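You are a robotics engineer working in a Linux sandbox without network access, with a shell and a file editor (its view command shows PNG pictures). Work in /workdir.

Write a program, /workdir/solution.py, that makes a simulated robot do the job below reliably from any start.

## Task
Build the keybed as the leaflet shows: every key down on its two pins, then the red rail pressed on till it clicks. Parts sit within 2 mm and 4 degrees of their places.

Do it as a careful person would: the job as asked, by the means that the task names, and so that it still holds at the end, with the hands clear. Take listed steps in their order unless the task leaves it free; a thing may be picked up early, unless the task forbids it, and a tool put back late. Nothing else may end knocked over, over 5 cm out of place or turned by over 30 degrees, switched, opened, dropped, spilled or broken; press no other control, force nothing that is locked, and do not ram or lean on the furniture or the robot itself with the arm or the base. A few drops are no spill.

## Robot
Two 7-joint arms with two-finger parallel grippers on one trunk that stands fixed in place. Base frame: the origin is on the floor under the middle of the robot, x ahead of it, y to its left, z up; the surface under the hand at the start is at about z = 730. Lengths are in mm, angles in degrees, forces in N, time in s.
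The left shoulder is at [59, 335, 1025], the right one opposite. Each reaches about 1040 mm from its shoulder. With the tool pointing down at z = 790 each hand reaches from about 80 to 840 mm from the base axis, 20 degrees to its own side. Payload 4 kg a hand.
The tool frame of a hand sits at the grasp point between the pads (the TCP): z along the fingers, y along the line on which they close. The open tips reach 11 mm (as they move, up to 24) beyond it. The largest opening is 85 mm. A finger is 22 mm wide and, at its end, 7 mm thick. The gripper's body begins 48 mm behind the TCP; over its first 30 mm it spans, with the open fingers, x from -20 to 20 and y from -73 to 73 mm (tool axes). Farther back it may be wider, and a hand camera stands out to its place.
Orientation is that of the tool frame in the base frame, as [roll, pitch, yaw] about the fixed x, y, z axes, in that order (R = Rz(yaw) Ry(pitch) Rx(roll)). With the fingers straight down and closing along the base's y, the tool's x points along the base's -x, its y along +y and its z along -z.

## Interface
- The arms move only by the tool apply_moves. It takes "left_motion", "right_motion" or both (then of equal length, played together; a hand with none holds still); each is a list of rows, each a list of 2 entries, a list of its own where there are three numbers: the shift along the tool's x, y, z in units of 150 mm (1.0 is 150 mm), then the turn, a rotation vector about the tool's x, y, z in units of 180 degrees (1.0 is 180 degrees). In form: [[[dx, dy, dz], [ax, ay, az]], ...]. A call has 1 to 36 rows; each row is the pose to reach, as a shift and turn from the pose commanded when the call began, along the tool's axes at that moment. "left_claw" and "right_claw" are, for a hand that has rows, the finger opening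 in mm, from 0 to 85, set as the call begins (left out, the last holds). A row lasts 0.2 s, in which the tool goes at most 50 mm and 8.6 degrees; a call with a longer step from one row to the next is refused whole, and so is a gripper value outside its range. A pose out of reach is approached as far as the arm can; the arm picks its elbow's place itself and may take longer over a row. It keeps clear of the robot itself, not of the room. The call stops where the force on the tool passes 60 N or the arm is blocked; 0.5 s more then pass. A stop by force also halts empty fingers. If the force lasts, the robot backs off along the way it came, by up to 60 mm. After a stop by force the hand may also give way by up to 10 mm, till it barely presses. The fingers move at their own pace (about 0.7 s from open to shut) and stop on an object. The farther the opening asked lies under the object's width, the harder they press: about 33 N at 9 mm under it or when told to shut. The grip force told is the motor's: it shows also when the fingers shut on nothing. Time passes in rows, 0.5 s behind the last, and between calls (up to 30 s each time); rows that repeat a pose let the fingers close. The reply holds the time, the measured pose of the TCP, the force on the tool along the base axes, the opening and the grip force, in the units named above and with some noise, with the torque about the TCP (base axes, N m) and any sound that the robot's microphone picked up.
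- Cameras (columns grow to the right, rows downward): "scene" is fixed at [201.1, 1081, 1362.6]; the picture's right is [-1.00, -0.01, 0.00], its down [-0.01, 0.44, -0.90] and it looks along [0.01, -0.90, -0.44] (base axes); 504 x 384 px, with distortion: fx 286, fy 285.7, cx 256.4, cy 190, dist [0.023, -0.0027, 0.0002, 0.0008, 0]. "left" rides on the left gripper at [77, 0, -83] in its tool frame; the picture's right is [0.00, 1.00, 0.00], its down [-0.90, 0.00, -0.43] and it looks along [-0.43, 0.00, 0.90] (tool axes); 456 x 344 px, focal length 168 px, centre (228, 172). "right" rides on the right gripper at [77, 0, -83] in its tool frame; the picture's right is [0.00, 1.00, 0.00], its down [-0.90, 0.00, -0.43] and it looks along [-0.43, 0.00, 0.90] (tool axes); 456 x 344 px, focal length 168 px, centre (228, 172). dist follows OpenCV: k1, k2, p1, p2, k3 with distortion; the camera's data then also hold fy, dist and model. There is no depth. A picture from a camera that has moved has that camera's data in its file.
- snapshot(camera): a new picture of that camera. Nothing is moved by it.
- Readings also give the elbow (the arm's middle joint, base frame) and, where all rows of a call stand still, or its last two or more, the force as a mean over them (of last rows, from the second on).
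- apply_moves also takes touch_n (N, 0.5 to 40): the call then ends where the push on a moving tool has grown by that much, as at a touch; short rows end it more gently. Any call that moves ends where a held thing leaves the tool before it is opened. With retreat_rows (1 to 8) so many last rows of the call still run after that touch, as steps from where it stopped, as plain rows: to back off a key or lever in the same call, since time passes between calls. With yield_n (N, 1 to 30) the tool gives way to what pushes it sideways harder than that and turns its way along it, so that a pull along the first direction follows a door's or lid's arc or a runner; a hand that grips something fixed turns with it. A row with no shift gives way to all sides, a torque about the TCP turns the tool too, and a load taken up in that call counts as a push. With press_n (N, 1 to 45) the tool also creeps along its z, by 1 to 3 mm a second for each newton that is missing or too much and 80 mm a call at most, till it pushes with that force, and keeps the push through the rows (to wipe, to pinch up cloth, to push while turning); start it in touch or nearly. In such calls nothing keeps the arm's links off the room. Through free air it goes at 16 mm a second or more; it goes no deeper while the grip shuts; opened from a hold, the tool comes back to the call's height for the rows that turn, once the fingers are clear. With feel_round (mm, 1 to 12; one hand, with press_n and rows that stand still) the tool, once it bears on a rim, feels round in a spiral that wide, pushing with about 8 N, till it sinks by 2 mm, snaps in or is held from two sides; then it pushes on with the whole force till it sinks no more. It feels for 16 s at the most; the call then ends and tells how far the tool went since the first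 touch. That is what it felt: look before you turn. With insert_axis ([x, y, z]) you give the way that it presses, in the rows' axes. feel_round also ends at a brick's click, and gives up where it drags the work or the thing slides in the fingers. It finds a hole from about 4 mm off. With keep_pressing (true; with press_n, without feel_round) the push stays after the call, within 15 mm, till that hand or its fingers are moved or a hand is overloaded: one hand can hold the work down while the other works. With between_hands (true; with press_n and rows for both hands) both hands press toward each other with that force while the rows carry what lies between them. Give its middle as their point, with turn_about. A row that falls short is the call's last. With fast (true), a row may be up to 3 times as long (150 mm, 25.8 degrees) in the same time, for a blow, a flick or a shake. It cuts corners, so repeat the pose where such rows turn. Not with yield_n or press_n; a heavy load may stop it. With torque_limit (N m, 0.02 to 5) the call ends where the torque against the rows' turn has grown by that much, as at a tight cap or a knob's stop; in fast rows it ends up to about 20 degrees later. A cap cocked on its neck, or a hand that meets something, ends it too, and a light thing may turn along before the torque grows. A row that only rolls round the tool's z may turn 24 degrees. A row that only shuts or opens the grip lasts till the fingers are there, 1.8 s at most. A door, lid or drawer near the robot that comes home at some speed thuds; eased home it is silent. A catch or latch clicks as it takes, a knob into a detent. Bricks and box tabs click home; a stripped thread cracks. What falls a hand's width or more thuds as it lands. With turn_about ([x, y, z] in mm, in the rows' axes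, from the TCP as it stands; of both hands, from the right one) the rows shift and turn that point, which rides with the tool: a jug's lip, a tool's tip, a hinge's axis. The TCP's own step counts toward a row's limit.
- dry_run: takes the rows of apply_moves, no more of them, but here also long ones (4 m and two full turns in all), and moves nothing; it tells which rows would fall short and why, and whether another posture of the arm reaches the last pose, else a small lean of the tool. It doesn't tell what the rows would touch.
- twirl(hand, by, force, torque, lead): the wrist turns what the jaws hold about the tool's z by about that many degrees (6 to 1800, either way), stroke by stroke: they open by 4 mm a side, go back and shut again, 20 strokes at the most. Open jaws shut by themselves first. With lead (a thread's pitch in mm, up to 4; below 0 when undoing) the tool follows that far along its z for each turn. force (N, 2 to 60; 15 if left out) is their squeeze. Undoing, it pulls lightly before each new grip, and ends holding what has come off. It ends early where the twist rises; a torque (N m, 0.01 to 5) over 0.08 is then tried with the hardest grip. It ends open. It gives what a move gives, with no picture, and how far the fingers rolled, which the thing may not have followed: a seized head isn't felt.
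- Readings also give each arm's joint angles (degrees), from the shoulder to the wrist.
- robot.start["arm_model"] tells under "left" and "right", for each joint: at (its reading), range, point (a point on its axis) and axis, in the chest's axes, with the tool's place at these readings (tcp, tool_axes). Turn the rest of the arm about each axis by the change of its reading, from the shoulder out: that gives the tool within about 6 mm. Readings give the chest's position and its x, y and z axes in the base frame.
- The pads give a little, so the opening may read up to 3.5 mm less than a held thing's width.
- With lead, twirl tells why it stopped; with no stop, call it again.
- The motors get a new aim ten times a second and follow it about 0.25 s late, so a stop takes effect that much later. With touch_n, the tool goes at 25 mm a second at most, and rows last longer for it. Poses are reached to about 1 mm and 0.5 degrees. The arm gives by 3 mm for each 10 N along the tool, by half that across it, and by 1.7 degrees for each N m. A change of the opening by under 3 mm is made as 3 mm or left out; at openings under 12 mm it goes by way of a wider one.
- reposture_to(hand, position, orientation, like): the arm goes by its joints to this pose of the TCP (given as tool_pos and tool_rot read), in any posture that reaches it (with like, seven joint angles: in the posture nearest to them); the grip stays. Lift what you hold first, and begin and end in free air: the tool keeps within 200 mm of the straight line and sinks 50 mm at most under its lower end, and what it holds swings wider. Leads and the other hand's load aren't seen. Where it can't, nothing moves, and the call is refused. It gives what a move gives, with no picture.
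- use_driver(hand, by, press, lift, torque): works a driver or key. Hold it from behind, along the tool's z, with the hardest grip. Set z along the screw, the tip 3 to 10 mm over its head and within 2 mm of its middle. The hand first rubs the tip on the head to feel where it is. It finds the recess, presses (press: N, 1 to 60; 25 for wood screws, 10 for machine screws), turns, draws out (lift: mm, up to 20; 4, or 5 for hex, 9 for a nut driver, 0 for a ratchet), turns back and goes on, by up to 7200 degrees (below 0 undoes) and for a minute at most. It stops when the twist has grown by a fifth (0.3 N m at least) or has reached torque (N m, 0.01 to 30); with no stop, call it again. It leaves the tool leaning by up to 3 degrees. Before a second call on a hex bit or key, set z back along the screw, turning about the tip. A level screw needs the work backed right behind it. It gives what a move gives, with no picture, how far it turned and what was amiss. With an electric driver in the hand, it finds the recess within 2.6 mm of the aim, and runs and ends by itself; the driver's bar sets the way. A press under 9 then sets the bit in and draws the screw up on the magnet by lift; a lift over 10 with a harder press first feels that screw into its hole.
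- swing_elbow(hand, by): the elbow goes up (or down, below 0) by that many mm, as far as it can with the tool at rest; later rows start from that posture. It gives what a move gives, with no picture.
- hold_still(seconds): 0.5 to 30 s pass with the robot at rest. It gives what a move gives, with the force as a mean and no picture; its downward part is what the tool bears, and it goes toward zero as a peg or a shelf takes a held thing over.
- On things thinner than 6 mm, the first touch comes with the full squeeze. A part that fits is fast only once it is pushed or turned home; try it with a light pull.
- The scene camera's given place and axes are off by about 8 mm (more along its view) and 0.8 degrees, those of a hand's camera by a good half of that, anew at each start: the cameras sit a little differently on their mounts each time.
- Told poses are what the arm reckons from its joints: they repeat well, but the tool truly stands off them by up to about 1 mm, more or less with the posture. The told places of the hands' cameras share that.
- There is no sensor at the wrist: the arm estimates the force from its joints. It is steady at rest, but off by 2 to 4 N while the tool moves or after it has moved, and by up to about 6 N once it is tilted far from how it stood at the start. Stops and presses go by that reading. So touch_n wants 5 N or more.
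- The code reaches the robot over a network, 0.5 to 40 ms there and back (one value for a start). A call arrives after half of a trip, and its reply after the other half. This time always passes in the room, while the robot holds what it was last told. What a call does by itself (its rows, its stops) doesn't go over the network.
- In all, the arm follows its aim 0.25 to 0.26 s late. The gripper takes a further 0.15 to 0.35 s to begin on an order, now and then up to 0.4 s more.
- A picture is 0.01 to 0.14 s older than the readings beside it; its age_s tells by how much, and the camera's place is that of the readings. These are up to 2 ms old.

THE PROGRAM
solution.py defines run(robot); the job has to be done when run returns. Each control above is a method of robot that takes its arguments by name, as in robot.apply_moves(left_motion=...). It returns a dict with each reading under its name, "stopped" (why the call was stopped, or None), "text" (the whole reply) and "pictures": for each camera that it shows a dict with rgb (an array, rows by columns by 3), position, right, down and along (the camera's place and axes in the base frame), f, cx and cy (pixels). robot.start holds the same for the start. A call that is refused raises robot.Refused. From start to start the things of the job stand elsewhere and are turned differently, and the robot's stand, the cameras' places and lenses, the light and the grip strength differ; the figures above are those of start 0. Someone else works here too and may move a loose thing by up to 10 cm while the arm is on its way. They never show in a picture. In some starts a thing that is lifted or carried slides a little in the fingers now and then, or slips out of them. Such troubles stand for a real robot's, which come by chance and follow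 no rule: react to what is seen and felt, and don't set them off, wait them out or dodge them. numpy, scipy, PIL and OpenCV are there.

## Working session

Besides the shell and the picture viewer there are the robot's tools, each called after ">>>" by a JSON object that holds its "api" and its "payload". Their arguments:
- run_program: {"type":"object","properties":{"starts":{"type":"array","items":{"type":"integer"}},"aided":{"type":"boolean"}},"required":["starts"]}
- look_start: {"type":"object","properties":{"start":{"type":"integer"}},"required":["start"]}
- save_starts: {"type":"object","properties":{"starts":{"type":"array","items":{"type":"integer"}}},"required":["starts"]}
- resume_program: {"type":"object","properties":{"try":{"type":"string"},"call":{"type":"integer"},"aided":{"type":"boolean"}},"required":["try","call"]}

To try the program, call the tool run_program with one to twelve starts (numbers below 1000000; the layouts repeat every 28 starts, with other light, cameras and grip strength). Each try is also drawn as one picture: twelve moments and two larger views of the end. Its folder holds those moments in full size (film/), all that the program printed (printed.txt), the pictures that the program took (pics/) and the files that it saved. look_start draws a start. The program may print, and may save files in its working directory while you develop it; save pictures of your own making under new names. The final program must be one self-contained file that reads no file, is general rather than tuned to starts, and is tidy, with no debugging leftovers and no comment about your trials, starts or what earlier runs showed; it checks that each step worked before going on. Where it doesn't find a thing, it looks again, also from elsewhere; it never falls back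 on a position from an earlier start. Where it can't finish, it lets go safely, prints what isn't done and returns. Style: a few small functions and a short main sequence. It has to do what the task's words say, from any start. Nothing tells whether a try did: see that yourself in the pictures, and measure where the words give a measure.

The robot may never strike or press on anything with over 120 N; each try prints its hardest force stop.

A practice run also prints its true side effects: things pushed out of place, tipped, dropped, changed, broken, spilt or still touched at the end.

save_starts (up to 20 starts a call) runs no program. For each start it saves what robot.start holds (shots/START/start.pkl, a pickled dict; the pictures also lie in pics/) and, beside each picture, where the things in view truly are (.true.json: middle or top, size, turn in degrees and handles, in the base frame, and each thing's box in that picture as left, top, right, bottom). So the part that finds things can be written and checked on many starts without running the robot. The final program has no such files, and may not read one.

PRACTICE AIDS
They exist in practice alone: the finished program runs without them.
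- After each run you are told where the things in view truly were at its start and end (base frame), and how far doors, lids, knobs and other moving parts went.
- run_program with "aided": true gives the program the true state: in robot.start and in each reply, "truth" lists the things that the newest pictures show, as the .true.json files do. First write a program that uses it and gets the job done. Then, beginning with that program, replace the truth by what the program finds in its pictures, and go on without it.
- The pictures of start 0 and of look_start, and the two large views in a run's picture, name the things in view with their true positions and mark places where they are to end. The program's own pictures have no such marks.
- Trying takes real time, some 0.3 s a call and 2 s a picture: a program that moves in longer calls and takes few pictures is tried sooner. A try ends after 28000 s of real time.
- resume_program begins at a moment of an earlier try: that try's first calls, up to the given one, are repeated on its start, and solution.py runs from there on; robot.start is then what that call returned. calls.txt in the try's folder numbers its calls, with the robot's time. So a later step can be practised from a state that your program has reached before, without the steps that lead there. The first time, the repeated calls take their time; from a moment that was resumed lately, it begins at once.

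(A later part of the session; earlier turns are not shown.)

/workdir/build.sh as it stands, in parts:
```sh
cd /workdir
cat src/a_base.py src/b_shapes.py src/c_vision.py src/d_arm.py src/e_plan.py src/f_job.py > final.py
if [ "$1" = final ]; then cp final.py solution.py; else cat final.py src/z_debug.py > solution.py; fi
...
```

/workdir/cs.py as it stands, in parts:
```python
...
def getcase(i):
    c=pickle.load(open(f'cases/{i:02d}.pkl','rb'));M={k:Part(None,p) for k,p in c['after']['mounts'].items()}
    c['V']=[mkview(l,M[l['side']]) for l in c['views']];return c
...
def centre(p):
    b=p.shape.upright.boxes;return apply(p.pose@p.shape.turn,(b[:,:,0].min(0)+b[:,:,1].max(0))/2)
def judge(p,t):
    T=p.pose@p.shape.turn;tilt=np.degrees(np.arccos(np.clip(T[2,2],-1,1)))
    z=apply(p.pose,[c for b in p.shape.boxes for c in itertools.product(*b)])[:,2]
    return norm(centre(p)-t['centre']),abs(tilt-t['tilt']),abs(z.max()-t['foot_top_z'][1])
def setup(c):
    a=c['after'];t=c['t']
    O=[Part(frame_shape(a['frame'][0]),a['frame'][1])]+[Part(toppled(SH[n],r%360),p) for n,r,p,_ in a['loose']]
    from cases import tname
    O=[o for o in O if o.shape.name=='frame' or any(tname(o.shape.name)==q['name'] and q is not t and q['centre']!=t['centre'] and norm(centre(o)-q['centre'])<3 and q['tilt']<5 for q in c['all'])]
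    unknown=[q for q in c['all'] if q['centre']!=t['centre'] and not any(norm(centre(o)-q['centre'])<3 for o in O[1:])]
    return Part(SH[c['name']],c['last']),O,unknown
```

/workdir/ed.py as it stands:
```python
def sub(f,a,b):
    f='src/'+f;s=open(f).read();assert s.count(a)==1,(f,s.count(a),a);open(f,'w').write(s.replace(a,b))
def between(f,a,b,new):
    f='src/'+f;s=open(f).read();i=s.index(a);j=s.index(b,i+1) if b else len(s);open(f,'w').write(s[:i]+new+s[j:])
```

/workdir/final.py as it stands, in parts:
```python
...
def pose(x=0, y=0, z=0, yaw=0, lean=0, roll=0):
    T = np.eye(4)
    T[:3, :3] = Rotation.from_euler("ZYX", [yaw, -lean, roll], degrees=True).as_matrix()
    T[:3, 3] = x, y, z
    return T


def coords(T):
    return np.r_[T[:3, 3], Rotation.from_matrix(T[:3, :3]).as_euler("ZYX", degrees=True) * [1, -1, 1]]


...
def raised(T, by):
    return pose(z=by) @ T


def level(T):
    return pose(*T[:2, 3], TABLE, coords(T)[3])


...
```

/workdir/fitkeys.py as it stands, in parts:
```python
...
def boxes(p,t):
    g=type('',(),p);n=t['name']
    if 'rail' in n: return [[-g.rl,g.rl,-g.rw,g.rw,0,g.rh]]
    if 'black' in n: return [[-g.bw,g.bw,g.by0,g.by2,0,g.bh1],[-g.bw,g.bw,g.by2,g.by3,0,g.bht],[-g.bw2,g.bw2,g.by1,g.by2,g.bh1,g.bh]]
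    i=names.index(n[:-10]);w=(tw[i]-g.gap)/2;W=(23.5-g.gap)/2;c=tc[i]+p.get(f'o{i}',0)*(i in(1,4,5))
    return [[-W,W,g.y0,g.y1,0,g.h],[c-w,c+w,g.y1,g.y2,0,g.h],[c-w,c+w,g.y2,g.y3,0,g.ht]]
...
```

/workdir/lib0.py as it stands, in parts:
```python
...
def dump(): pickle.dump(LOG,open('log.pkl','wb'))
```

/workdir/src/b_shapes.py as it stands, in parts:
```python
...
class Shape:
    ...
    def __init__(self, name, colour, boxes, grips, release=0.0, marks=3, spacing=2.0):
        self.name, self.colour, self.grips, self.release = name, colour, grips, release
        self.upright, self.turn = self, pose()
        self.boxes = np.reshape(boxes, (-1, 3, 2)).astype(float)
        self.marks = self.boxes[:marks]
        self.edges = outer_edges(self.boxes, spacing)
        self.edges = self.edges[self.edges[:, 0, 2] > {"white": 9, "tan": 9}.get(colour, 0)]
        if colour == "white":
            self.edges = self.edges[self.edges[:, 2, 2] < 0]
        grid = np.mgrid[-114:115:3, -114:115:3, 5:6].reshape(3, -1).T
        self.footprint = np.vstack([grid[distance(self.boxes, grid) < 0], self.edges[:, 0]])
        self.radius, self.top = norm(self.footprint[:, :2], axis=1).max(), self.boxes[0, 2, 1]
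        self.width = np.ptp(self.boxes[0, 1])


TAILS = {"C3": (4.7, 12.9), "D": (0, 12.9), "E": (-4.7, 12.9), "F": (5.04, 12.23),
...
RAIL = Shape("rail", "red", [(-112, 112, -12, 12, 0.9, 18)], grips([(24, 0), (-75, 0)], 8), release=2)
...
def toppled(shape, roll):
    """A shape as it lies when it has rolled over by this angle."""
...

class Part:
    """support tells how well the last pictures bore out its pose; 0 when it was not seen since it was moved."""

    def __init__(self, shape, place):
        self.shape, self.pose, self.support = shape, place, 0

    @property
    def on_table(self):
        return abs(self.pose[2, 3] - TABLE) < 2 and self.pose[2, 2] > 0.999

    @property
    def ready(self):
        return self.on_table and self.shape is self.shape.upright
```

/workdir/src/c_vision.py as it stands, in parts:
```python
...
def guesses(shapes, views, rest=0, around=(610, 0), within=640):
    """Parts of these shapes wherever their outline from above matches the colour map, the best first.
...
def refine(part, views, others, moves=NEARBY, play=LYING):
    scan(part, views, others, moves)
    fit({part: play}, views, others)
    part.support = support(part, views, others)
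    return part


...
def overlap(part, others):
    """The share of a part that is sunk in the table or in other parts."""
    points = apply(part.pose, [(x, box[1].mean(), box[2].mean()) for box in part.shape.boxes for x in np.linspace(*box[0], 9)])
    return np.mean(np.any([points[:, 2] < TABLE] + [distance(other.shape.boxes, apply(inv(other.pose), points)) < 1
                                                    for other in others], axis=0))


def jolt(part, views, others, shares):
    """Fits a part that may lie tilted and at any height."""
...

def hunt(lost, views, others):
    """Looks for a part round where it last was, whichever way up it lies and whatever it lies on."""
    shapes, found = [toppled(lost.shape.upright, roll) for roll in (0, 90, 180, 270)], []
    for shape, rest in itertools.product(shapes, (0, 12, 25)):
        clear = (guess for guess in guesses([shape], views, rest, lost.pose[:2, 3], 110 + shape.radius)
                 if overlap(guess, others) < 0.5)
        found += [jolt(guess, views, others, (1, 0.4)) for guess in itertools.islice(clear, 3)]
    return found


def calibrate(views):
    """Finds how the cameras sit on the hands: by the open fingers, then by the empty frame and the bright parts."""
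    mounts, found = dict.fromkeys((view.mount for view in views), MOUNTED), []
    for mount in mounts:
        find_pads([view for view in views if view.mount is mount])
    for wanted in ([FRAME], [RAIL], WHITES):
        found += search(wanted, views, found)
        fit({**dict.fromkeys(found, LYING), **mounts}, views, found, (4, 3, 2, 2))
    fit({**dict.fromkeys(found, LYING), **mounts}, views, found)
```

```bash
cd /workdir && cat src/d_arm.py src/e_plan.py
```

```text
# ---------------------------------------------------------------- moving

class Mishap(Exception):
    """A step did not go as it should."""


class Arm:
    """Poses are the hand's: z up along the fingers, y the way they close, the camera on the side of -x."""

    def __init__(self, robot, side):
        self.robot, self.side, self.sign = robot, side, 1 if side == "left" else -1
        self.shoulder, self.rest = np.array([59, 335 * self.sign, 1025]), pose(330, 480 * self.sign, 980, 90 * self.sign)
        self.load, self.parked, self.clicks = None, False, 0
        self.read(robot.start)
        picture, camera = robot.start["pictures"][side], pose()
        camera[:3, :3] = Rotation.from_matrix(np.transpose([picture[k] for k in ("right", "down", "along")])).as_matrix()
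        camera[:3, 3] = picture["position"]
        self.mount, self.aim = Part(None, inv(camera) @ self.hand), coords(self.hand)

    def read(self, reply):
        roll, pitch, yaw = reply[self.side + "_tool_rot"]
        self.hand = pose(*reply[self.side + "_tool_pos"], yaw, -pitch, roll) @ TOOL
        self.opening, self.stopped = reply[self.side + "_opening"], bool(reply.get("stopped"))
        self.clicks += any(sound in str(reply.get("heard")) for sound in ("snap", "click"))

    def look(self):
        return View(self.robot.snapshot(camera=self.side)["pictures"][self.side], self.mount, self.hand, self.opening)

    def wrist(self, hand):
        """The wrist as seen from the shoulder, and how far its last joint is wound (0 to 360)."""
        wrist = hand[..., :3, 3] + 310 * hand[..., :3, 2] - self.shoulder
        turn = np.arctan2(hand[..., 1, 0], hand[..., 0, 0]) - np.arctan2(wrist[..., 1], wrist[..., 0])
        return wrist, (self.sign * np.degrees(turn) + 15) % 360

    def strain(self, hand):
        """0 where a pose is easy for the arm, 1 or more where it is out of reach."""
        wrist, wound = self.wrist(hand)
        span, out = norm(wrist, axis=-1), norm(wrist[..., :2], axis=-1)
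        dip = np.arccos(np.clip((span ** 2 + 314 ** 2 - 421 ** 2) / (628 * span), -1, 1)) - np.arcsin(wrist[..., 2] / span)
        outward = np.sum(wrist[..., :2] * hand[..., :2, 2], axis=-1) / out
        bend = np.degrees(np.arccos(np.sin(dip) * hand[..., 2, 2] - np.cos(dip) * outward))
        return np.max([(span - 660) / 60, (370 - out) / 70, (bend - 85) / 20, (30 - bend) / 15,
                       (abs(wound - 180) - 150) / 20], axis=0).clip(0)

    def follow(self, path, **options):
        """Goes through these coordinates; tells whether something stopped it."""
        self.parked = False
        for first in range(0, len(path), 22):
            aims = path[first:first + 22]
            steps = [inv(pose(*self.aim) @ TOOL) @ pose(*aim) @ TOOL for aim in aims]
            rows = [[(step[:3, 3] / 150).tolist(), (Rotation.from_matrix(step[:3, :3]).as_rotvec() / np.pi).tolist()]
                    for step in steps]
            self.read(self.robot.apply_moves(**{self.side + "_motion": rows}, **options))
            if self.stopped:
                way = np.linspace([self.aim, *aims[:-1]], aims, 30).reshape(-1, 6)
                self.aim = way[norm(way - self.nearest(self.hand, way[len(way) // 2]), axis=1).argmin()]
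                return True
            self.aim = aims[-1]
        return False

    @staticmethod
    def nearest(hand, near):
        goal = coords(hand)
        goal[3] = near[3] + wrap(goal[3] - near[3])
        return goal

    @staticmethod
    def line(start, end, step):
        rows = int(max(norm((end - start)[:3]) / step, norm((end - start)[3:]) / 7)) + 1
        return list(np.linspace(start, end, rows + 1)[1:])

    def move(self, hand, step=20, **options):
        """Goes straight to a pose; tells whether something stopped it."""
        path = self.line(self.aim, self.nearest(hand, self.aim), step)
        return self.follow(path + path[-1:], **options)

    def trim(self, share):
        """In free air: lets the next move make up for this share of what the last one missed."""
        error = self.nearest(self.hand, self.aim) - self.aim
        self.aim = self.aim + share * error
        return abs(error).max()

    def set_fingers(self, opening):
        self.follow([self.aim] * 2, **{self.side + "_claw": float(opening)})

    def in_reach(self, aim):
        """These coordinates, drawn toward the shoulder or away from it as far as the arm needs."""
        wrist = self.wrist(pose(*aim))[0]
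        out = norm(wrist[:2])
        return aim + np.r_[wrist[:2] * (np.clip(out, 300, np.sqrt(718 ** 2 - wrist[2] ** 2)) / out - 1), 0, 0, 0, 0]

    def travel(self, hand, height=130, step=35, fence=np.asarray):
        """Goes to a pose by way of the air over the table, turning the way that the wrist can."""
        goal, (wrist, wound) = coords(hand), self.wrist(hand)
        goal[3] = np.degrees(np.arctan2(wrist[1], wrist[0])) + self.sign * (wound - 15)
        up, over = self.aim.copy(), goal.copy()
        up[2], over[2] = max(up[2], TABLE + height), max(over[2], TABLE + height)
        across = [fence(aim) for aim in self.line(up, over, step)]
        path = (self.line(self.aim, up, 0.8 * step) + self.line(up, across[0], step) + across[1:]
                + self.line(across[-1], goal, 0.7 * step))
        if self.follow([self.in_reach(aim) for aim in path] + [goal]) or self.trim(0.5) > 6:
            raise Mishap(f"the {self.side} arm was stopped on its way")

    def unwind(self):
        """Goes by the joints to the resting place, with the elbow up and the wrist in the middle of its turn."""
        yaw, pitch, roll = coords(self.rest @ TOOL)[3:] * [1, -1, 1]
        try:
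            self.read(self.robot.reposture_to(hand=self.side, position=self.rest[:3, 3].tolist(),
                                              orientation=[roll, pitch, yaw], like=[-36, 35, -15, 85, 10, 60, 118]))
            self.aim = coords(self.hand)
        except self.robot.Refused:
            self.trim(1)

    def park(self):
        if not self.parked:
            try:
                self.travel(self.rest)
            except Mishap:
                self.move(raised(pose(*self.aim), 60))
                self.unwind()
        self.parked = True


# ---------------------------------------------------------------- planning

SURVEY = [(560, 400, 15, -10), (560, 130, 15, -10), (700, 130, 15, 5), (690, 90, 90, 0), (700, 350, 90, 0),
          (750, 400, 180, -25), (740, 130, 180, -25), (480, 260, 180, 0), (420, 400, 90, 0), (420, 110, 90, 0)]
CAMERA = np.reshape([-100, 0, -25, 25, 60, 110], (1, 3, 2))
CORNERS = np.array([corner for box in [*gripper(25), *CAMERA] for corner in itertools.product(*box)])
HOVER = 45


class Bench:
    """The arms, and what is known of the table: the frame with what sits on it, the loose parts and the mat."""

    def __init__(self, robot):
        self.arms = [Arm(robot, "left"), Arm(robot, "right")]
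        self.frame, self.loose, self.missing = None, [], [shape for shape, _ in LEAFLET]
        self.mat, self.wall, self.luck, self.doubt = None, None, np.random.default_rng(0), 0

    @property
    def parts(self):
        return [self.frame] + self.loose

    def use(self, arm):
        for other in self.arms:
            if other is not arm:
                other.park()
        return arm


def tour(bench):
    """Pictures of the whole table, from somewhat other places each time."""
    views = []
    for arm in bench.arms:
        arm.set_fingers(85)
        for x, y, yaw, lean in SURVEY + bench.luck.uniform(-1, 1, (len(SURVEY), 4)) * [15, 30, 5, 2]:
            bench.use(arm).travel(pose(x, y * arm.sign, 900, yaw * arm.sign, lean))
            views.append(arm.look())
    return views


def survey(bench):
    """Finds the frame, the mat and the loose parts."""
    views = tour(bench)
    if not bench.frame:
        calibrate(views)
    if not bench.frame or refine(bench.frame, views, []).support < 0.4:
        frames = search([bench.frame.shape if bench.frame else FRAME], views, [])
        if not frames:
            raise Mishap("the frame is not to be seen")
        bench.frame = frames[0]
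    before = bench.loose
    bench.loose = [part for part in before if part.on_table and refine(part, views, [bench.frame]).support > 0.35]
    for colour in ("red", "white", "black"):
        wanted = [shape for shape in bench.missing if shape.colour == colour]
        for part in bench.loose:
            if part.shape.colour == colour:
                wanted.remove(part.shape.upright)
        bench.loose += [part for part in search(wanted, views, bench.parts) if part.support > 0.3]
    find_mat(bench, views)


def find_mat(bench, views):
    """Notes the green mat's outline, and how far out the hands may go: behind the mat stand the leaflets."""
    green = colour_map(views, "green", 0)
    green = cv2.morphologyEx((green > 0.7 * np.nanpercentile(green, 95)).astype("u1"), cv2.MORPH_OPEN, np.ones((3, 3)))
    _, labels, sizes, _ = cv2.connectedComponentsWithStats(green)
    cells = np.argwhere(labels == 1 + sizes[1:, cv2.CC_STAT_AREA].argmax())
    bench.mat = cv2.convexHull(np.c_[MAP_X[cells[:, 0]], MAP_Y[cells[:, 1]]].astype("f4"))
    bench.wall = max(bench.mat[:, 0, 0].max() - 10, *(apply(p.pose, p.shape.footprint)[:, 0].max() for p in bench.parts))


def effort(bench, arm, places, grips):
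    """For each place of a part and each grip on it, how hard it is to get the hand there; 1 is too hard."""
    hands = places[:, None] @ grips
    ahead = (hands[..., 0, :3] - hands[..., 2, :3] / 2) @ CORNERS.T
    beyond = ahead.max(-1) + hands[..., 0, 3] - (hands[..., 2, 3] - TABLE) / 2 - bench.wall
    return np.max([arm.strain(hands), arm.strain(raised(hands, HOVER)), (beyond + 5) / 25], axis=0)


def fenced(bench, points, aim):
    """The coordinates of a hand, drawn in till these points of it are clear of what stands round the mat."""
    x, y, z = apply(pose(*aim), points).T
    low, sides = y[z < z.min() + 35], bench.mat[:, 0, 1]
    back = max((x - (z - TABLE) / 2).max() - bench.wall, 0)
    return aim - [back, max(low.max() - sides.max() - 45, 0) + min(low.min() - sides.min() + 45, 0), 0, 0, 0, 0]


def crowding(bench, part, hands):
    """For each pose of the hand on a part, how near it comes to the other parts; 1 is touching."""
    boxes = np.vstack([gripper(part.shape.width + 10), CAMERA])
    points = np.vstack([apply(other.pose, other.shape.edges[::2, 0]) for other in bench.parts if other is not part]
                       + [[0, 0, 0]])
    near = cKDTree(points).query_ball_point(hands[:, :3, 3], 150)
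    return np.array([1 - distance(boxes, apply(inv(hand), points[some + [-1]])).min() / 5
                     for hand, some in zip(hands, near)]).clip(0)


def price(effort):
    return effort ** 2 + 10 * (effort > 1)


def awkwardness(grips):
    return 2 * (1 - grips[:, 2, 2]) + 4 * abs(grips[:, 2, 1])


def best_carry(bench, part, goals, grips, extra=0):
    """The cheapest way to bring a part to one of the goals: its price, the arm and the grip."""
    hands = part.pose @ grips
    each = price(crowding(bench, part, hands)) + awkwardness(hands) + bench.luck.uniform(0, bench.doubt, len(grips))
    table = np.array([price(effort(bench, arm, part.pose[None], grips)) + price(effort(bench, arm, goals, grips))
                      for arm in bench.arms]) + each + np.reshape(extra, (-1, 1))
    arm, _, grip = np.unravel_index(table.argmin(), table.shape)
    return table.min(), bench.arms[arm], grips[grip]


def free_places(bench, part, ghosts):
    """Poses on the mat in which a part lies clear, and the price of going by way of each to its seat.

    The ghosts are places through which the frame is still to slide."""
    others, shape = [other for other in bench.parts + ghosts if other is not part], part.shape.upright
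    taken = cKDTree(np.vstack([apply(other.pose, other.shape.footprint)[:, :2] for other in others]))
    spots = [(x, y) for x in range(340, 800, 25) for y in range(-500, 501, 25)
             if cv2.pointPolygonTest(bench.mat, (x, y), True) > 40]
    places = np.array([pose(x, y, TABLE, yaw) for x, y in spots for yaw in range(0, 360, 20)])
    points = part.shape.footprint[::9, :2] @ places[:, :2, :2].transpose(0, 2, 1) + places[:, None, :2, 3]
    places = places[taken.query(points, distance_upper_bound=20)[0].min(1) > 16]
    places = bench.luck.permutation(places)[:600]
    if not len(places):
        raise Mishap("the mat has no free place")
    goal = ([bench.frame] + ghosts)[-1].pose @ next(seat for kind, seat in LEAFLET if kind is shape)
    onward = np.min([price(effort(bench, arm, places, shape.grips)) + price(effort(bench, arm, goal[None], shape.grips))
                     + awkwardness(shape.grips) for arm in bench.arms], axis=(0, 2))
    return places, onward + norm((places - part.pose)[:, :2, 3], axis=1) / 1000


def frame_shift(bench):
    """The least slide of the frame that brings every seat within reach, and the parts that lie in its way."""
    frame = bench.frame
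    shifts = np.array([pose(-x, y) for x in range(0, 201, 10) for y in range(-100, 101, 20)])
    hardest = np.max([np.min([effort(bench, arm, shifts @ frame.pose @ seat, shape.grips) for arm in bench.arms], axis=(0, 2))
                      for shape, seat in LEAFLET], axis=0)
    if hardest[norm(shifts[:, :2, 3], axis=1).argmin()] < 0.97:
        return [], []
    plans = []
    for i in np.argsort(norm(shifts[:, :2, 3], axis=1) + 1000 * (hardest - 0.85).clip(0))[:12]:
        swept = [Part(FRAME, pose(*shifts[i, :2, 3] * share) @ frame.pose) for share in (0.3, 0.65, 1)]
        blocking = [part for part in bench.loose if any(gap(part, ghost) < 5 for ghost in swept)]
        plans.append((norm(shifts[i, :2, 3]) + 1000 * max(hardest[i] - 0.85, 0) + 20 * len(blocking), swept, blocking))
    return min(plans, key=lambda plan: plan[0])[1:]
```

```bash
cd /workdir && cat src/f_job.py; cat src/z_debug.py; cat src/y_drop.py
```

```text
# ---------------------------------------------------------------- handling

def sight(bench, view, part):
    """Sees anew where a lying part is."""
    if part.on_table:
        part.pose = level(part.pose)
        moves = NEARBY if part is bench.frame or not part.support else IN_PLACE
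        if refine(part, [view], bench.parts, moves).support < 0.22:
            raise Mishap(f"the {part.shape.name} is not where it was")


def take(bench, arm, part, grip):
    """Shuts the fingers on a lying part."""
    bench.use(arm).set_fingers(45)
    arm.travel(raised(part.pose @ grip, HOVER))
    sight(bench, arm.look(), part)
    arm.set_fingers(part.shape.width + 10)
    arm.move(raised(part.pose @ grip, 28))
    if arm.move(part.pose @ grip, step=4, touch_n=8):
        raise Mishap(f"the fingers came down on something at the {part.shape.name}")
    arm.set_fingers(0)
    arm.load = part, pose(*np.where([1, 0, 1, 0, 1, 0], coords(inv(part.pose) @ arm.hand), coords(grip)))
    check_load(arm)


def check_load(arm):
    part = arm.load[0]
    if not -1.5 < arm.opening - part.shape.width < 3:
        raise Mishap(f"the {part.shape.name} is not in the fingers")


def carry(bench, arm, place):
    """Carries the held part gently, just over the height of the keybed."""
    part, grip = arm.load
    points = np.vstack([CORNERS, apply(inv(grip), part.shape.footprint)])
    arm.travel(place @ grip, grip[2, 3] + 57, step=16, fence=functools.partial(fenced, bench, points))
    check_load(arm)


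def let_go(arm, room):
    arm.set_fingers(arm.opening + room)
    arm.load = None
    arm.move(raised(pose(*arm.aim), 28), step=8)


def put_down(bench, arm, ghosts=()):
    """Lays the held part on a free place, from which it can be carried to its seat."""
    part, grip = arm.load
    places, prices = free_places(bench, part, list(ghosts))
    prices += price(effort(bench, arm, places, grip[None])[:, 0])
    best = prices.argsort()[:60]
    place = places[best[np.argmin(prices[best] + price(crowding(bench, part, places[best] @ grip)))]]
    carry(bench, arm, raised(place, 30))
    arm.move(raised(place @ grip, -1), step=3, touch_n=6)
    part.pose, part.support = place, 0
    let_go(arm, 10)


def hand_over(bench, giver):
    """Passes a toppled part to the other hand, which holds it a quarter turn nearer to upright."""
    (part, _), taker = giver.load, next(arm for arm in bench.arms if arm is not giver)
    shape = toppled(part.shape.upright, 90 * (part.shape.turn[2, 2] < -0.5))
    change = part.shape.turn @ inv(shape.turn)
    meeting = pose(480, 0, TABLE + 85, 90 + 90 * giver.sign * change[1, 2], roll=45 * change[1, 2])
    carry(bench, giver, meeting)
    grip = shape.grips[np.argmin(9 * awkwardness(shape.grips) + taker.strain(meeting @ change @ shape.grips)
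                                 - shape.grips[:, 0, 3] / 10)]
    taker.set_fingers(shape.width + 16)
    taker.travel(meeting @ change @ grip @ pose(z=60))
    check_load(giver)
    if taker.move(meeting @ change @ grip, step=5, touch_n=8):
        taker.move(meeting @ change @ grip @ pose(z=60))
        raise Mishap(f"the {shape.name} cannot be passed to the other hand")
    taker.set_fingers(0)
    giver.set_fingers(giver.opening + 14)
    part.shape, giver.load, taker.load = shape, None, (part, grip)
    giver.move(pose(*giver.aim) @ pose(z=60))
    check_load(taker)
    return bench.use(taker)


def lay_aside(bench, part, ghosts=()):
    """Moves a part to a free place; a toppled one is turned on the way."""
    places, prices = free_places(bench, part, list(ghosts))
    grips, fallen = part.shape.grips, part.shape is not part.shape.upright
    if fallen:
        grips = grips[grips[:, 0, 3] < 0]
    else:
        grips = np.vstack([grips @ pose(z=-FINGER) @ pose(roll=roll) @ pose(z=FINGER) for roll in (0, 7, -7, 14, -14)])
    _, arm, grip = best_carry(bench, part, places, grips, prices)
    take(bench, arm, part, grip)
    put_down(bench, hand_over(bench, arm) if fallen else arm, ghosts)


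def bring_frame_near(bench):
    """Slides the empty frame toward the robot, if some of its seats are out of reach."""
    for _ in range(4):
        swept, blocking = frame_shift(bench)
        if not swept:
            return
        for part in blocking:
            lay_aside(bench, part, swept)
        _, arm, grip = best_carry(bench, bench.frame, swept[-1].pose[None], FRAME.grips)
        take(bench, arm, bench.frame, grip)
        arm.move(pose(*(swept[-1].pose - bench.frame.pose)[:2, 3]) @ pose(*arm.aim), step=4, touch_n=25)
        bench.frame.pose = level(arm.hand @ inv(grip))
        let_go(arm, 10)
        arm.set_fingers(45)
        arm.move(raised(pose(*arm.aim), 20))
        sight(bench, arm.look(), bench.frame)


def fetch(bench, shape, seat):
    """Takes up a part of this shape, in a grip that also serves at its seat."""
    for part in bench.loose:
        while not part.ready:
            lay_aside(bench, part)
    for _ in range(3):
        parts, plans = [part for part in bench.loose if part.shape is shape], []
        if len(parts) < bench.missing.count(shape):
            raise Mishap(f"a {shape.name} is not to be seen")
        for part in parts * (1 + (shape is RAIL)):
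            part.pose = part.pose @ pose(yaw=180 * (shape is RAIL))
            plans.append((*best_carry(bench, part, (bench.frame.pose @ seat)[None], shape.grips), part, part.pose))
        cost, arm, grip, part, part.pose = min(plans, key=lambda plan: plan[0])
        if cost < 2:
            take(bench, arm, part, grip)
            return arm
        lay_aside(bench, part)
    raise Mishap(f"the {shape.name} cannot be brought to its seat")


def set_on(bench, arm, seat):
    """Lowers the held part till both pins are well in it, and lets it go."""
    part, grip = arm.load
    carry(bench, arm, raised(bench.frame.pose @ seat, 35))
    for shift in (0, 0, -1.3, 1.3):
        sight(bench, arm.look(), bench.frame)
        hand = bench.frame.pose @ seat @ pose(shift) @ grip
        for height in (26, 21):
            check_load(arm)
            if not arm.move(raised(hand, height), step=2, touch_n=8):
                arm.trim(0.7)
        arm.move(raised(hand, part.shape.release), step=1.5, touch_n=6)
        check_load(arm)
        if (arm.hand - hand)[2, 3] < 8.5:
            part.pose, part.support = bench.frame.pose @ seat, 0
            let_go(arm, 5)
            return part
        arm.move(raised(hand, 35), step=5)
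    raise Mishap(f"the {part.shape.name} does not go onto its pins")


def press(bench, arm, spot, force):
    """Presses on a spot with the shut fingertips; gives how high above the spot they stopped."""
    hands = grips([(0, 0)], 0)
    if force > 20:
        hands = np.vstack([pose(yaw=yaw) @ hands for yaw in range(0, 180, 15)])
    prices = np.array([price(effort(bench, other, spot[None], hands)[0]) * 2 + 0.3 * (other is not arm) for other in bench.arms])
    turn = 1 - (spot @ hands)[:, :2, 0] @ arm.hand[:2, 0]
    which, best = np.unravel_index((prices + awkwardness(hands) + 0.1 * turn).argmin(), prices.shape)
    arm, hand = bench.use(bench.arms[which]), spot @ hands[best]
    arm.set_fingers(0)
    arm.travel(raised(hand, 20), height=85)
    arm.move(raised(hand, -7), step=1.5, touch_n=6)
    if force > 6 and fingertips(arm.hand) > spot[2, 3] - 4:
        arm.follow([arm.aim] * 12, press_n=force)
    height = fingertips(arm.hand) - spot[2, 3]
    arm.move(pose(*arm.aim) @ pose(z=25 + 1.2 * force))
    arm.trim(1)
    return height


def press_home(bench, arm, part):
    """Presses a key down on its pins, or the rail till it clicks, and checks that it is down."""
    boxes, rail, clicks = part.shape.boxes, part.shape is RAIL, sum(other.clicks for other in bench.arms)
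    for x, force in ((0, 33), (85, 40), (-85, 40), (0, 45)) if rail else ((0, 6), (0, 15)):
        height = press(bench, arm, part.pose @ pose(x, boxes[0, 1].mean(), boxes[:, 2].max()), force)
        clicked = sum(other.clicks for other in bench.arms) > clicks
        if -3 < height < 1.5 and (clicked or not rail) or force == 45 and abs(height) < 0.8:
            return
    part.pose = raised(part.pose, height)
    raise Mishap(f"the {part.shape.name} is not down in its place")


def install(bench, shape, seat):
    arm = fetch(bench, shape, seat)
    part = set_on(bench, arm, seat)
    press_home(bench, arm, part)
    bench.loose.remove(part)
    bench.missing.remove(shape)
    bench.frame.shape = carrying(bench.frame.shape, shape, seat)


def clear_hands(bench):
    """Lays down what is held, notes where something was lost, and parks the arms."""
    for arm in sorted(bench.arms, key=lambda arm: arm.load is not None):
        if arm.load:
            part, grip = arm.load
            if part is not bench.frame:
                part.pose = arm.hand @ inv(grip)
            if arm.opening > 5 and part is not bench.frame:
                put_down(bench, arm)
            else:
                let_go(arm, 12)
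        arm.park()


def persist(bench, step, *details):
    """Does a step; after a mishap it looks over the table again and tries anew."""
    for attempt in range(7):
        try:
            bench.doubt = 0.1 * attempt
            if attempt or not bench.frame:
                clear_hands(bench)
                survey(bench)
            return step(bench, *details)
        except Mishap as mishap:
            print("Trying again:", mishap)
    raise Mishap("too many mishaps")


def run(robot):
    bench = Bench(robot)
    for arm in bench.arms:
        arm.unwind()
    try:
        persist(bench, bring_frame_near)
        for shape, seat in LEAFLET:
            persist(bench, install, shape, seat)
    except Mishap:
        print("Not done:", ", ".join(shape.name for shape in bench.missing))
    clear_hands(bench)


# ======== DEBUG
import pickle, time, sys, traceback
LOG = []
CALLS = [0]
BENCH = []
def _log(*a):
    with open("log.txt", "a") as f:
        print(f"[{CALLS[0]}]", *a, file=f)
def _r(x, n=1):
    return np.round(np.asarray(x, float), n).tolist()
def _state(b):
    return dict(frame=b.frame and (len(b.frame.shape.boxes), b.frame.pose), missing=[s.name for s in b.missing], mat=b.mat, wall=b.wall,
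                loose=[(p.shape.name, round(coords(p.shape.turn)[5]), p.pose, p.support) for p in b.loose], mounts={a.side: a.mount.pose for a in b.arms})
def look(self):
    reply = self.robot.snapshot(camera=self.side)
    pic = reply["pictures"][self.side]
    v = View(pic, self.mount, self.hand, self.opening)
    v.n = len(LOG)
    LOG.append(dict(side=self.side, hand=self.hand, eye=inv(self.mount.pose), opening=self.opening, pic=pic, truth=reply.get("truth"), call=CALLS[0], fits=[]))
    return v
Arm.look = look
_read = Arm.read
def read(self, reply):
    self.reply = reply
    _read(self, reply)
Arm.read = read
_follow = Arm.follow
def follow(self, path, **o):
    r = _follow(self, path, **o)
    e = coords(inv(pose(*path[-1])) @ self.hand)
    _log("  follow", self.side, _r(path[-1]), o, "err", _r(e), "stop", (self.reply["stopped"] or "")[11:60], "F", self.reply[self.side + "_contact_force"], "open", self.opening, self.reply[self.side + "_joint angles"] if abs(e).max() > 2 and not self.reply["stopped"] else "")
    return r
Arm.follow = follow
_refine = refine
def refine(part, views, others, *a, **k):
    before = part.pose
    r = _refine(part, views, others, *a, **k)
    if len(views) == 1 and hasattr(views[0], "n"):
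        LOG[views[0].n]["fits"].append(dict(name=part.shape.name, boxes=part.shape.boxes, before=before, pose=part.pose, support=part.support))
        _log("  refine view", views[0].n, part.shape.name, "moved", _r(coords(inv(before) @ part.pose)), "at", _r(coords(part.pose)), "support", _r(part.support, 2))
    return r
def _wrap(name, before=None, after=None):
    f = globals()[name]
    def g(*a, **k):
        t = time.process_time()
        if before:
            _log(name, before(a))
        r = f(*a, **k)
        if after:
            _log(name, after(a, r), f"{time.process_time() - t:.0f}s")
        return r
    globals()[name] = g
_survey = survey
def survey(b):
    n, st = len(LOG), _state(b)
    try:
        _survey(b)
    finally:
        if len(LOG) > n:
            LOG[n].update(before=st, after=_state(b), count=len(LOG) - n)
        pickle.dump(LOG, open("log.pkl", "wb"))
_wrap("survey", lambda a: len(LOG), lambda a, r: "wall %.0f " % a[0].wall + " ".join(f"{p.shape.name[:2]}{_r(coords(p.pose)[[0, 1, 3]] if p.ready or p is a[0].frame else np.r_[coords(p.pose), coords(p.shape.turn)[5]], 0)}{p.support:.2f}" for p in a[0].parts))
_wrap("take", lambda a: f"{a[1].side} {a[2].shape.name} at {_r(coords(a[2].pose))} grip {_r(coords(a[3]))}")
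_wrap("install", lambda a: a[1].name)
_wrap("lay_aside", lambda a: a[1].shape.name)
_wrap("put_down", lambda a: a[1].side)
_wrap("hand_over", lambda a: a[1].side)
_wrap("press", None, lambda a, r: f"{a[3]} N height {r:.1f}")
_wrap("frame_shift", None, lambda a, r: (_r(coords(r[0][-1].pose)) if r[0] else None, [p.shape.name for p in r[1]]))
_set_on = set_on
def set_on(bench, arm, seat):
    move, (part, grip) = arm.move, arm.load
    def spy(hand, **k):
        r = move(hand, **k)
        if k.get("step") == 1.5:
            _log("set_on", _r(coords(inv(bench.frame.pose @ seat) @ arm.hand @ inv(grip))), r)
        return r
    arm.move = spy
    try:
        return _set_on(bench, arm, seat)
    finally:
        del arm.move
_init = Mishap.__init__
def _mi(self, *a):
    _init(self, *a)
    _log("MISHAP", *a)
Mishap.__init__ = _mi
class _Robot:
    def __init__(self, robot):
        self._r = robot
    def __getattr__(self, n):
        v = getattr(self._r, n)
        if n in ("apply_moves", "snapshot", "reposture_to", "hold_still", "swing_elbow", "dry_run"):
            def g(**k):
                CALLS[0] += 1
                r = v(**k)
                snd = [l for l in r["text"].split("\n") if "heard" in l or "click" in l or "thud" in l]
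                if snd:
                    _log("SOUND", snd, r.get("heard"))
                if "press_n" in k:
                    _log("PRESSED", r["time_s"], r["text"].split("\n")[-1][:300])
                return r
            return g
        return v
_Bench = Bench
def Bench(robot):
    BENCH.append(_Bench(robot))
    return BENCH[0]
_run = run
def run(robot):
    try:
        _run(_Robot(robot))
    except Exception:
        _log(traceback.format_exc())
        print(traceback.format_exc()[-400:])
    if BENCH[0].frame:
        a = BENCH[0].arms[int(BENCH[0].frame.pose[1, 3] < 0)]
        a.travel(pose(*(BENCH[0].frame.pose[:2, 3] - [20, 0]), 870, 0, 10)); a.look(); a.park()
    pickle.dump(LOG, open("log.pkl", "wb"))


def _run(robot):
    bench = Bench(robot)
    rng = np.random.default_rng(int(robot.start["pictures"]["left"]["rgb"].sum()))
    for arm in bench.arms:
        arm.unwind()
    persist(bench, bring_frame_near)
    for shape, seat in LEAFLET[:rng.integers(1, 6)]:
        persist(bench, install, shape, seat)
    done = []
    for colour in list(rng.permutation(["white", "white", "white", "black", "black", "black", "black"])) + ["red"]:
        try:
            parts = [p for p in bench.loose if p.shape.colour == colour and p.ready and not any(p is d for d in done)]
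            kind = rng.choice(["free", "part", "frame"], p=[0.3, 0.4, 0.3])
            for _ in range(30):
                if not parts:
                    raise Mishap("none left")
                part = parts[rng.integers(len(parts))]
                if kind == "free":
                    pl = free_places(bench, part, [])[0]; place = pl[rng.integers(len(pl))]
                elif kind == "part":
                    o = [p for p in bench.loose if p is not part]; place = level(o[rng.integers(len(o))].pose @ pose(*rng.uniform(-1, 1, 2) * [45, 30], 0, rng.uniform(0, 360)))
                else:
                    place = level(bench.frame.pose @ pose(*rng.uniform(-1, 1, 2) * [90, 120], 0, rng.uniform(0, 360)))
                if cv2.pointPolygonTest(bench.mat, tuple(place[:2, 3]), True) < 70:
                    continue
                place = raised(place, 60 if kind == "frame" else 48) @ pose(roll=rng.choice([0, 0, 35, -35, 55, -55]))
                cost, arm, grip = best_carry(bench, part, place[None], part.shape.grips[abs(part.shape.grips[:, 2, 0]) < 0.2])
                if cost < 1.5:
                    break
            else:
                raise Mishap("no plan")
            take(bench, arm, part, grip)
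            carry(bench, arm, place)
            part.pose = arm.hand @ inv(grip)
            _log("DROP", kind, part.shape.name, _r(coords(part.pose)))
            let_go(arm, 25)
            done.append(part)
        except Mishap:
            if not any(a.load for a in bench.arms):
                continue
        clear_hands(bench)
        survey(bench)
```

```bash
cd /workdir && cat cs.py; echo ------; cat t25.py; echo ------; cat rh.sh; echo -----; cat cases.py; echo ----; cat t19.py; echo ---; cat summ.py; echo ---; cat dbg.py; cat ed.py
```

```text
from dbg import *
def getcase(i):
    c=pickle.load(open(f'cases/{i:02d}.pkl','rb'));M={k:Part(None,p) for k,p in c['after']['mounts'].items()}
    c['V']=[mkview(l,M[l['side']]) for l in c['views']];return c
def closeup(c,centre,parts=(),rank=0,size=250,others=()):
    ok=[]
    for v in c['V']:
        s=apply(inv(v.camera),np.array([centre])+[[0,0,0],[40,40,0],[-40,40,0],[40,-40,0],[-40,-40,0]]);uv,sh=v.project(s)
        ok.append((norm(s[0])+100*(~sh).sum(),v,uv[0],s[0,2]))
    _,v,uv,d=sorted(ok,key=lambda x:x[0])[rank];k=size/(2*90*v.f/d)
    A=np.array([[k,0,size/2-k*uv[0]],[0,k,size/2-k*uv[1]]]);im=cv2.warpAffine(np.clip(v.picture['rgb']*1.2,0,255).astype('u1')[...,::-1].copy(),A,(size,size),flags=cv2.INTER_CUBIC)
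    for p in parts:
        for q in outline(v,p,others)[2]: cv2.circle(im,tuple(((A@[*q,1])*16).astype(int).tolist()),10,(255,0,255),-1,cv2.LINE_AA,4)
    return im
if 0 and __name__=='__main__':
    ims=[]
    for i in map(int,sys.argv[1:]):
        c=getcase(i);im=closeup(c,c['t']['centre']);cv2.putText(im,f"{i} {c['name']}",(3,14),0,.5,(0,255,255),1);ims.append(im)
    mont(ims,'v/a.png',5)
def centre(p):
    b=p.shape.upright.boxes;return apply(p.pose@p.shape.turn,(b[:,:,0].min(0)+b[:,:,1].max(0))/2)
def judge(p,t):
    T=p.pose@p.shape.turn;tilt=np.degrees(np.arccos(np.clip(T[2,2],-1,1)))
    z=apply(p.pose,[c for b in p.shape.boxes for c in itertools.product(*b)])[:,2]
    return norm(centre(p)-t['centre']),abs(tilt-t['tilt']),abs(z.max()-t['foot_top_z'][1])
def setup(c):
    a=c['after'];t=c['t']
    O=[Part(frame_shape(a['frame'][0]),a['frame'][1])]+[Part(toppled(SH[n],r%360),p) for n,r,p,_ in a['loose']]
    from cases import tname
    O=[o for o in O if o.shape.name=='frame' or any(tname(o.shape.name)==q['name'] and q is not t and q['centre']!=t['centre'] and norm(centre(o)-q['centre'])<3 and q['tilt']<5 for q in c['all'])]
    unknown=[q for q in c['all'] if q['centre']!=t['centre'] and not any(norm(centre(o)-q['centre'])<3 for o in O[1:])]
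    return Part(SH[c['name']],c['last']),O,unknown
------
from cs import *
cv2.setNumThreads(1)
for i in eval(sys.argv[1]):
    c=getcase(i);lost,O,U=setup(c);t0=time.time()
    F=hunt(lost,c['V'],O)
    pickle.dump([(round(coords(p.shape.turn)[5])%360,p.pose,p.support) for p in F],open(f'cases/h{i:02d}.pkl','wb'))
    F=[p for p in F if not any(norm(centre(p)-q['centre'])<min(25,norm(centre(p)-c['t']['centre'])) for q in U)]
    F.sort(key=lambda p:-p.support);J=[judge(p,c['t']) for p in F]
    good=[k for k,j in enumerate(J) if j[0]<4 and j[1]<20 and j[2]<5]
    print(i,c['name'][:2],c['t']['tilt'],'OK' if good[:1]==[0] else f'BAD good:{good[:1]} {[round(float(F[k].support),2) for k in good[:1]]}',np.round(J[0]).astype(int),round(F[0].support,2),f'{time.time()-t0:.0f}s',flush=True)
------
export OMP_NUM_THREADS=1 OPENBLAS_NUM_THREADS=1; python t25.py "$1[::2]" > a0.txt 2>&1 & python t25.py "$1[1::2]" > a1.txt 2>&1; wait; sort -n a0.txt a1.txt | paste - - 
-----
from dbg import *
def tname(n): return {'rail':'key rail','black key':'black piano key','C3 key':'low c piano key','C4 key':'high c piano key'}.get(n,n[0].lower()+' piano key')
def things(L,n):
    T={}
    for x in L[n:n+20]:
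        for t in x['truth']:
            if 'piano' in t['name'] or 'rail' in t['name']: T[(t['name'],tuple(t['centre']))]=t
    return list(T.values())
def collect(runs):
    C=[]
    for run in runs:
        L=getlog(run);prev=None
        for n,x in enumerate(L):
            if 'before' not in x: continue
            T=things(L,n)
            lost=[(nm,p) for nm,_,p,_ in x['before']['loose'] if p[2,3]>735]
            if lost and prev:
                nm,p=lost[0]
                c=[t for t in T if t['name']==tname(nm) and not any(q['name']==t['name'] and norm(np.subtract(q['centre'],t['centre']))<1.5 for q in prev)]
                if c:
                    t=min(c,key=lambda t:norm(np.subtract(t['centre'][:2],p[:2,3])))
                    C.append(dict(run=run,n=n,name=nm,last=p,t=t,all=T,before=x['before'],after=x['after'],views=[{k:l[k] for k in('side','hand','eye','opening','pic')} for l in L[n:n+20]]))
            prev=T
    return C
if __name__=='__main__':
    C=collect([r[5:] for r in sorted(glob.glob('runs/014_*'))]+['013_start9','013_start14'])
    os.makedirs('cases',exist_ok=True)
    for i,c in enumerate(C):
        pickle.dump(c,open(f'cases/{i:02d}.pkl','wb'));t=c['t']
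        print(i,c['run'][9:],c['name'][:2],[int(v) for v in t['centre']],'tilt',t['tilt'],'z',[int(v-730) for v in t['foot_top_z']],'d',int(norm(np.subtract(t['centre'][:2],c['last'][:2,3]))),end=' | ' if i%2==0 else '\n')
    print();print(C[0]['t'])
----
from dbg import *
for s in (1,2,3,5,7,10,14,19,21,27)[int(sys.argv[1])::2]:
    run=f'012_start{s}';L=getlog(run);V,M=survey_views(L);P=true_parts(G,truth(s));t=time.time()
    for m in M.values(): find_pads([v for v in V if v.mount is m])
    mounts=dict.fromkeys(M.values(),MOUNTED)
    found=search([FRAME],V,[]);s0=found[0].support
    fit({found[0]:LYING,**mounts},V,found,(4,3,2,2));r0=[m.pose for m in M.values()]
    for w in ([RAIL],WHITES,[BLACK]*5): found+=search(w,V,found)
    fit({**dict.fromkeys(found,LYING),**mounts},V,found)
    bad=[p.shape.name for p in P if not any(q.shape is p.shape and norm((p.pose-q.pose)[:2,3])<3 and abs(wrap((coords(p.pose)[3]-coords(q.pose)[3])*(1+(p.shape is RAIL))))<4 for q in found)]
    print(s,f'{time.time()-t:.0f}s',round(s0,2),[int(100*p.support) for p in found],bad,[coords(inv(a)@m.pose).round(2).tolist() for a,m in zip(r0,M.values())],flush=True)
    pickle.dump({k:m.pose for k,m in M.items()},open(f'runs/{run}/mount.pkl','wb'))
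---
import re,glob,sys,numpy as np
for f in sorted(glob.glob(f'runs/{sys.argv[1]}_*/log.txt')):
    cur=None;ev=[];H=[];so=[];last=''
    for l in open(f):
        n=l[1:l.find(']')]
        m=re.match(r'\[\d+\] install (.*)',l)
        if m: cur=m.group(1).replace(' key','')
        m=re.match(r'\[\d+\] set_on (\[.*\]) (\w+)',l)
        if m:
            c=eval(m.group(1));so.append(c)
            if c[2]>=8.5: ev.append(f'{n}:miss {cur}{c[:3]}')
        m=re.match(r'\[\d+\] press (\d+) N height (\S+)',l)
        if m: 
            if cur=='rail': ev.append(f'P{m.group(1)}:{m.group(2)}')
            else: H.append(float(m.group(2)))
        if 'MISHAP' in l: ev.append(f'{n}:!{cur} '+(('SLIP' if 'held thing' in last else 'STOP '+last[-90:-1]) if 'on its way' in l else l.split('MISHAP ')[1].strip()))
        if 'SOUND' in l: ev.append(f'{n}:'+('click' if 'click' in l else 'thud'))
        if 'hand_over' in l: ev.append(f'{n}:HANDOVER')
        if 'Traceback' in l: ev.append('TRACEBACK')
        if 'follow' in l: last=l
    so=np.array(so or [[0]*6])
    print(f.split('/')[1][4:],f'h {min(H or [0])}..{max(H or [0])} xy sd',so[:,:2].std(0).round(1),'; '.join(ev))
---
from harness import *
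import os
G=load('a_base','b_shapes','c_vision','d_arm','e_plan','f_job');globals().update(G)
SH={s.name:s for s in WHITES+[BLACK,RAIL,FRAME]}
_FR=[FRAME]
def frame_shape(nb):
    while len(_FR[-1].boxes)<nb: 
        sh,seat=LEAFLET[len(_FR)-1];_FR.append(carrying(_FR[-1],sh,seat))
    return [f for f in _FR if len(f.boxes)==nb][0]
def getlog(run): return pickle.load(open(f'runs/{run}/log.pkl','rb'))
def mkview(l,mount=None): return View(l['pic'],mount or Part(None,inv(l['eye'])),l['hand'],l['opening'])
def survey_views(L,first=0,n=20):
    M={}
    for l in L[first:first+n]: M.setdefault(l['side'],Part(None,inv(l['eye'])))
    return [mkview(l,M[l['side']]) for l in L[first:first+n]],M
def mkpart(f,key='pose'):
    return Part(frame_shape(len(f['boxes'])) if f['name']=='frame' else SH[f['name']],f[key])
def crop(l,v,parts,s=4,box=None,dots=True,gain=1.3):
    im=cv2.resize(np.clip(l['pic']['rgb']*gain,0,255).astype('u1')[...,::-1],None,fx=s,fy=s,interpolation=cv2.INTER_CUBIC)
    if dots:
      for p,c in zip(parts,[(0,0,255),(0,255,255),(255,0,255)]):
        for u,w in outline(v,p,parts)[2]: cv2.circle(im,(int(((u+.5)*s-.5)*16),int(((w+.5)*s-.5)*16)),12,c,-1,cv2.LINE_AA,4)
    x0,x1,y0,y1=box or (0,456,0,344)
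    return im[y0*s:y1*s,x0*s:x1*s].copy()
if __name__=='__main__':
    L=getlog(sys.argv[1]);ims=[];s=int(sys.argv[2]);box=eval(sys.argv[3])
    for n in sys.argv[4:]:
        l=L[abs(int(n))];v=mkview(l);im=crop(l,v,[mkpart(f) for f in l['fits']],s,box,int(n)>0)
        cv2.putText(im,n,(4,16),0,.6,(0,255,0),2);ims.append(im)
    mont(ims,'v/a.png',max(1,min(len(ims),1500//ims[0].shape[1])))
def sub(f,a,b):
    f='src/'+f;s=open(f).read();assert s.count(a)==1,(f,s.count(a),a);open(f,'w').write(s.replace(a,b))
def between(f,a,b,new):
    f='src/'+f;s=open(f).read();i=s.index(a);j=s.index(b,i+1) if b else len(s);open(f,'w').write(s[:i]+new+s[j:])
```

View /workdir/start0/pics/000_scene.png

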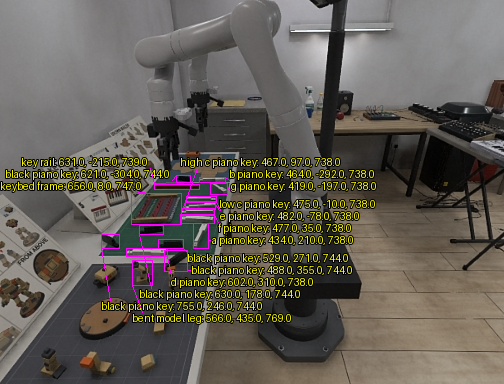

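```bash
cd /workdir && cp -r src old/src4 && python - <<'E'
from ed import *
sub('b_shapes.py','''        self.width = np.ptp(self.boxes[0, 1])
''','''        self.width = np.ptp(self.boxes[0, 1])
        self.middle = pose(*(self.boxes[..., 0].min(0) + self.boxes[..., 1].max(0)) / 2)
''')
sub('b_shapes.py','''class Part:''','''def ways_up(shape):
    return [toppled(shape.upright, roll) for roll in ((0, 90) if shape.upright is RAIL else (0, 90, 180, 270))]


class Part:''')
between('c_vision.py','def hunt(','def calibrate','''def settle(part, views, others):
    """The part on whichever side is lowest, and flat on the table if the pictures bear that out."""
    upright = part.pose @ part.shape.turn
    part.shape = max(ways_up(part.shape), key=lambda shape: (upright @ inv(shape.turn))[2, 2])
    part.pose = upright @ inv(part.shape.turn)
    flat = refine(Part(part.shape, level(part.pose)), views, others)
    return flat if flat.support * (1 - overlap(flat, others)) ** 2 > 0.9 * part.support else part


def hunt(lost, within, mat, views, others):
    """Looks for a part round where it last was, whichever way up it lies and whatever it lies on."""
    tries = [Part(lost.shape, place) for place in (lost.pose, level(lost.pose), raised(level(lost.pose), 13))]
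    for shape, rest in itertools.product(ways_up(lost.shape), (0, 12, 25)):
        clear = (guess for guess in guesses([shape], views, rest, lost.pose[:2, 3], within + shape.radius)
                 if overlap(guess, others) < 0.5 and cv2.pointPolygonTest(mat, tuple(guess.pose[:2, 3]), True) > -30)
        tries += itertools.islice(clear, 3)
    found = sorted((jolt(part, views, others, (1, 0.4)) for part in tries), key=lambda part: -part.support)
    for part, shape, yaw in itertools.product(found[:2], ways_up(lost.shape), (0, 180)):
        turned = Part(shape, part.pose @ part.shape.middle @ pose(yaw=yaw) @ inv(shape.middle))
        found.append(jolt(turned, views, others, (1, 0.4, 0.2)))
    return max((settle(part, views, others) for part in sorted(found, key=lambda part: -part.support)[:4]),
               key=lambda part: part.support * (1 + 0.08 * part.on_table))


''')
E
cat > t25.py <<'E'
from cs import *
cv2.setNumThreads(1)
for i in eval(sys.argv[1]):
    c=getcase(i);lost,O,U=setup(c);t0=time.time()
    p=hunt(lost,110,c['after']['mat'],c['V'],O);j=judge(p,c['t'])
    pickle.dump([(round(coords(p.shape.turn)[5])%360,p.pose,p.support)],open(f'cases/h{i:02d}.pkl','wb'))
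    oth=[q['name'][:7] for q in U if norm(centre(p)-q['centre'])<10]
    print(i,c['name'][:2],c['t']['tilt'],int(c['t']['foot_top_z'][1]-730),'OK' if j[0]<4 and j[1]<20 and j[2]<5 else f'BAD {oth}',np.round(j).astype(int),round(p.support,2),'R' if p.ready else 'T' if p.on_table else '-',f'{time.time()-t0:.0f}s',flush=True)
E
sh rh.sh "list(range(50))"
```

```text
0 bl 0 28 OK [1 0 0] 0.54 R 22s	1 bl 90 12 OK [0 0 0] 0.56 T 22s
2 bl 0 28 OK [0 0 0] 0.53 R 21s	3 G  180 17 OK [0 0 0] 0.7 T 26s
4 bl 90 12 BAD ['black p'] [83  0  0] 0.53 T 22s	5 D  180 17 OK [1 0 0] 0.71 T 26s
6 E  149 29 BAD ['g piano'] [229 149  12] 0.48 R 26s	7 ra 0 35 OK [1 0 0] 0.59 - 19s
8 bl 0 28 OK [1 0 0] 0.47 R 18s	9 G  0 17 OK [1 0 0] 0.69 R 25s
10 bl 24 52 OK [1 1 2] 0.41 - 21s	11 bl 90 12 OK [0 0 0] 0.45 T 19s
12 bl 90 27 BAD ['black p'] [127   0  15] 0.45 T 20s	13 F  180 17 OK [1 0 0] 0.7 T 26s
14 G  0 34 OK [1 1 1] 0.58 - 25s	15 ra 13 47 OK [1 1 0] 0.61 - 20s
16 bl 0 45 OK [1 0 1] 0.47 - 20s	17 bl 91 25 OK [1 1 1] 0.49 - 20s
18 bl 90 12 OK [1 0 0] 0.45 T 21s	19 bl 86 27 BAD ['black p'] [104   5   1] 0.47 - 20s
20 A  0 17 OK [1 0 0] 0.57 R 25s	21 E  90 22 OK [1 0 0] 0.63 T 22s
22 G  0 34 OK [1 1 1] 0.52 - 25s	23 ra 7 50 OK [1 0 1] 0.61 - 20s
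24 C3 0 17 OK [1 0 0] 0.64 R 23s	25 B  57 52 BAD [] [0 1 8] 0.55 - 25s
26 bl 0 28 OK [1 0 0] 0.55 R 19s	27 G  0 17 OK [1 0 0] 0.69 R 26s
28 bl 90 12 OK [0 0 0] 0.45 T 19s	29 G  7 44 OK [1 0 3] 0.67 - 27s
30 bl 90 12 BAD ['black p'] [149   0   0] 0.47 T 20s	31 bl 90 12 OK [1 0 0] 0.49 T 21s
32 ra 0 18 OK [1 0 0] 0.7 R 20s	33 bl 66 35 OK [0 1 1] 0.45 - 21s
34 F  39 47 OK [1 3 5] 0.53 - 25s	35 bl 0 45 OK [1 1 0] 0.39 - 20s
36 bl 0 28 OK [0 0 0] 0.47 R 22s	37 bl 0 28 OK [0 0 0] 0.46 R 22s
38 C4 90 22 OK [0 0 0] 0.57 T 24s	39 E  83 39 BAD ['high c '] [86  7 17] 0.62 T 26s
40 ra 85 43 OK [2 4 1] 0.41 - 22s	41 bl 0 58 OK [2 1 2] 0.37 - 20s
42 bl 90 12 OK [2 0 0] 0.49 T 21s	43 bl 0 58 OK [2 1 1] 0.45 - 21s
44 bl 90 12 OK [1 0 0] 0.41 T 19s	45 A  91 33 OK [1 0 2] 0.5 - 26s
46 ra 0 48 OK [1 1 1] 0.51 - 21s	47 C4 85 42 OK [1 1 1] 0.61 - 27s
48 bl 0 28 OK [1 0 0] 0.5 R 18s	49 bl 0 28 OK [1 0 0] 0.41 R 20s
```

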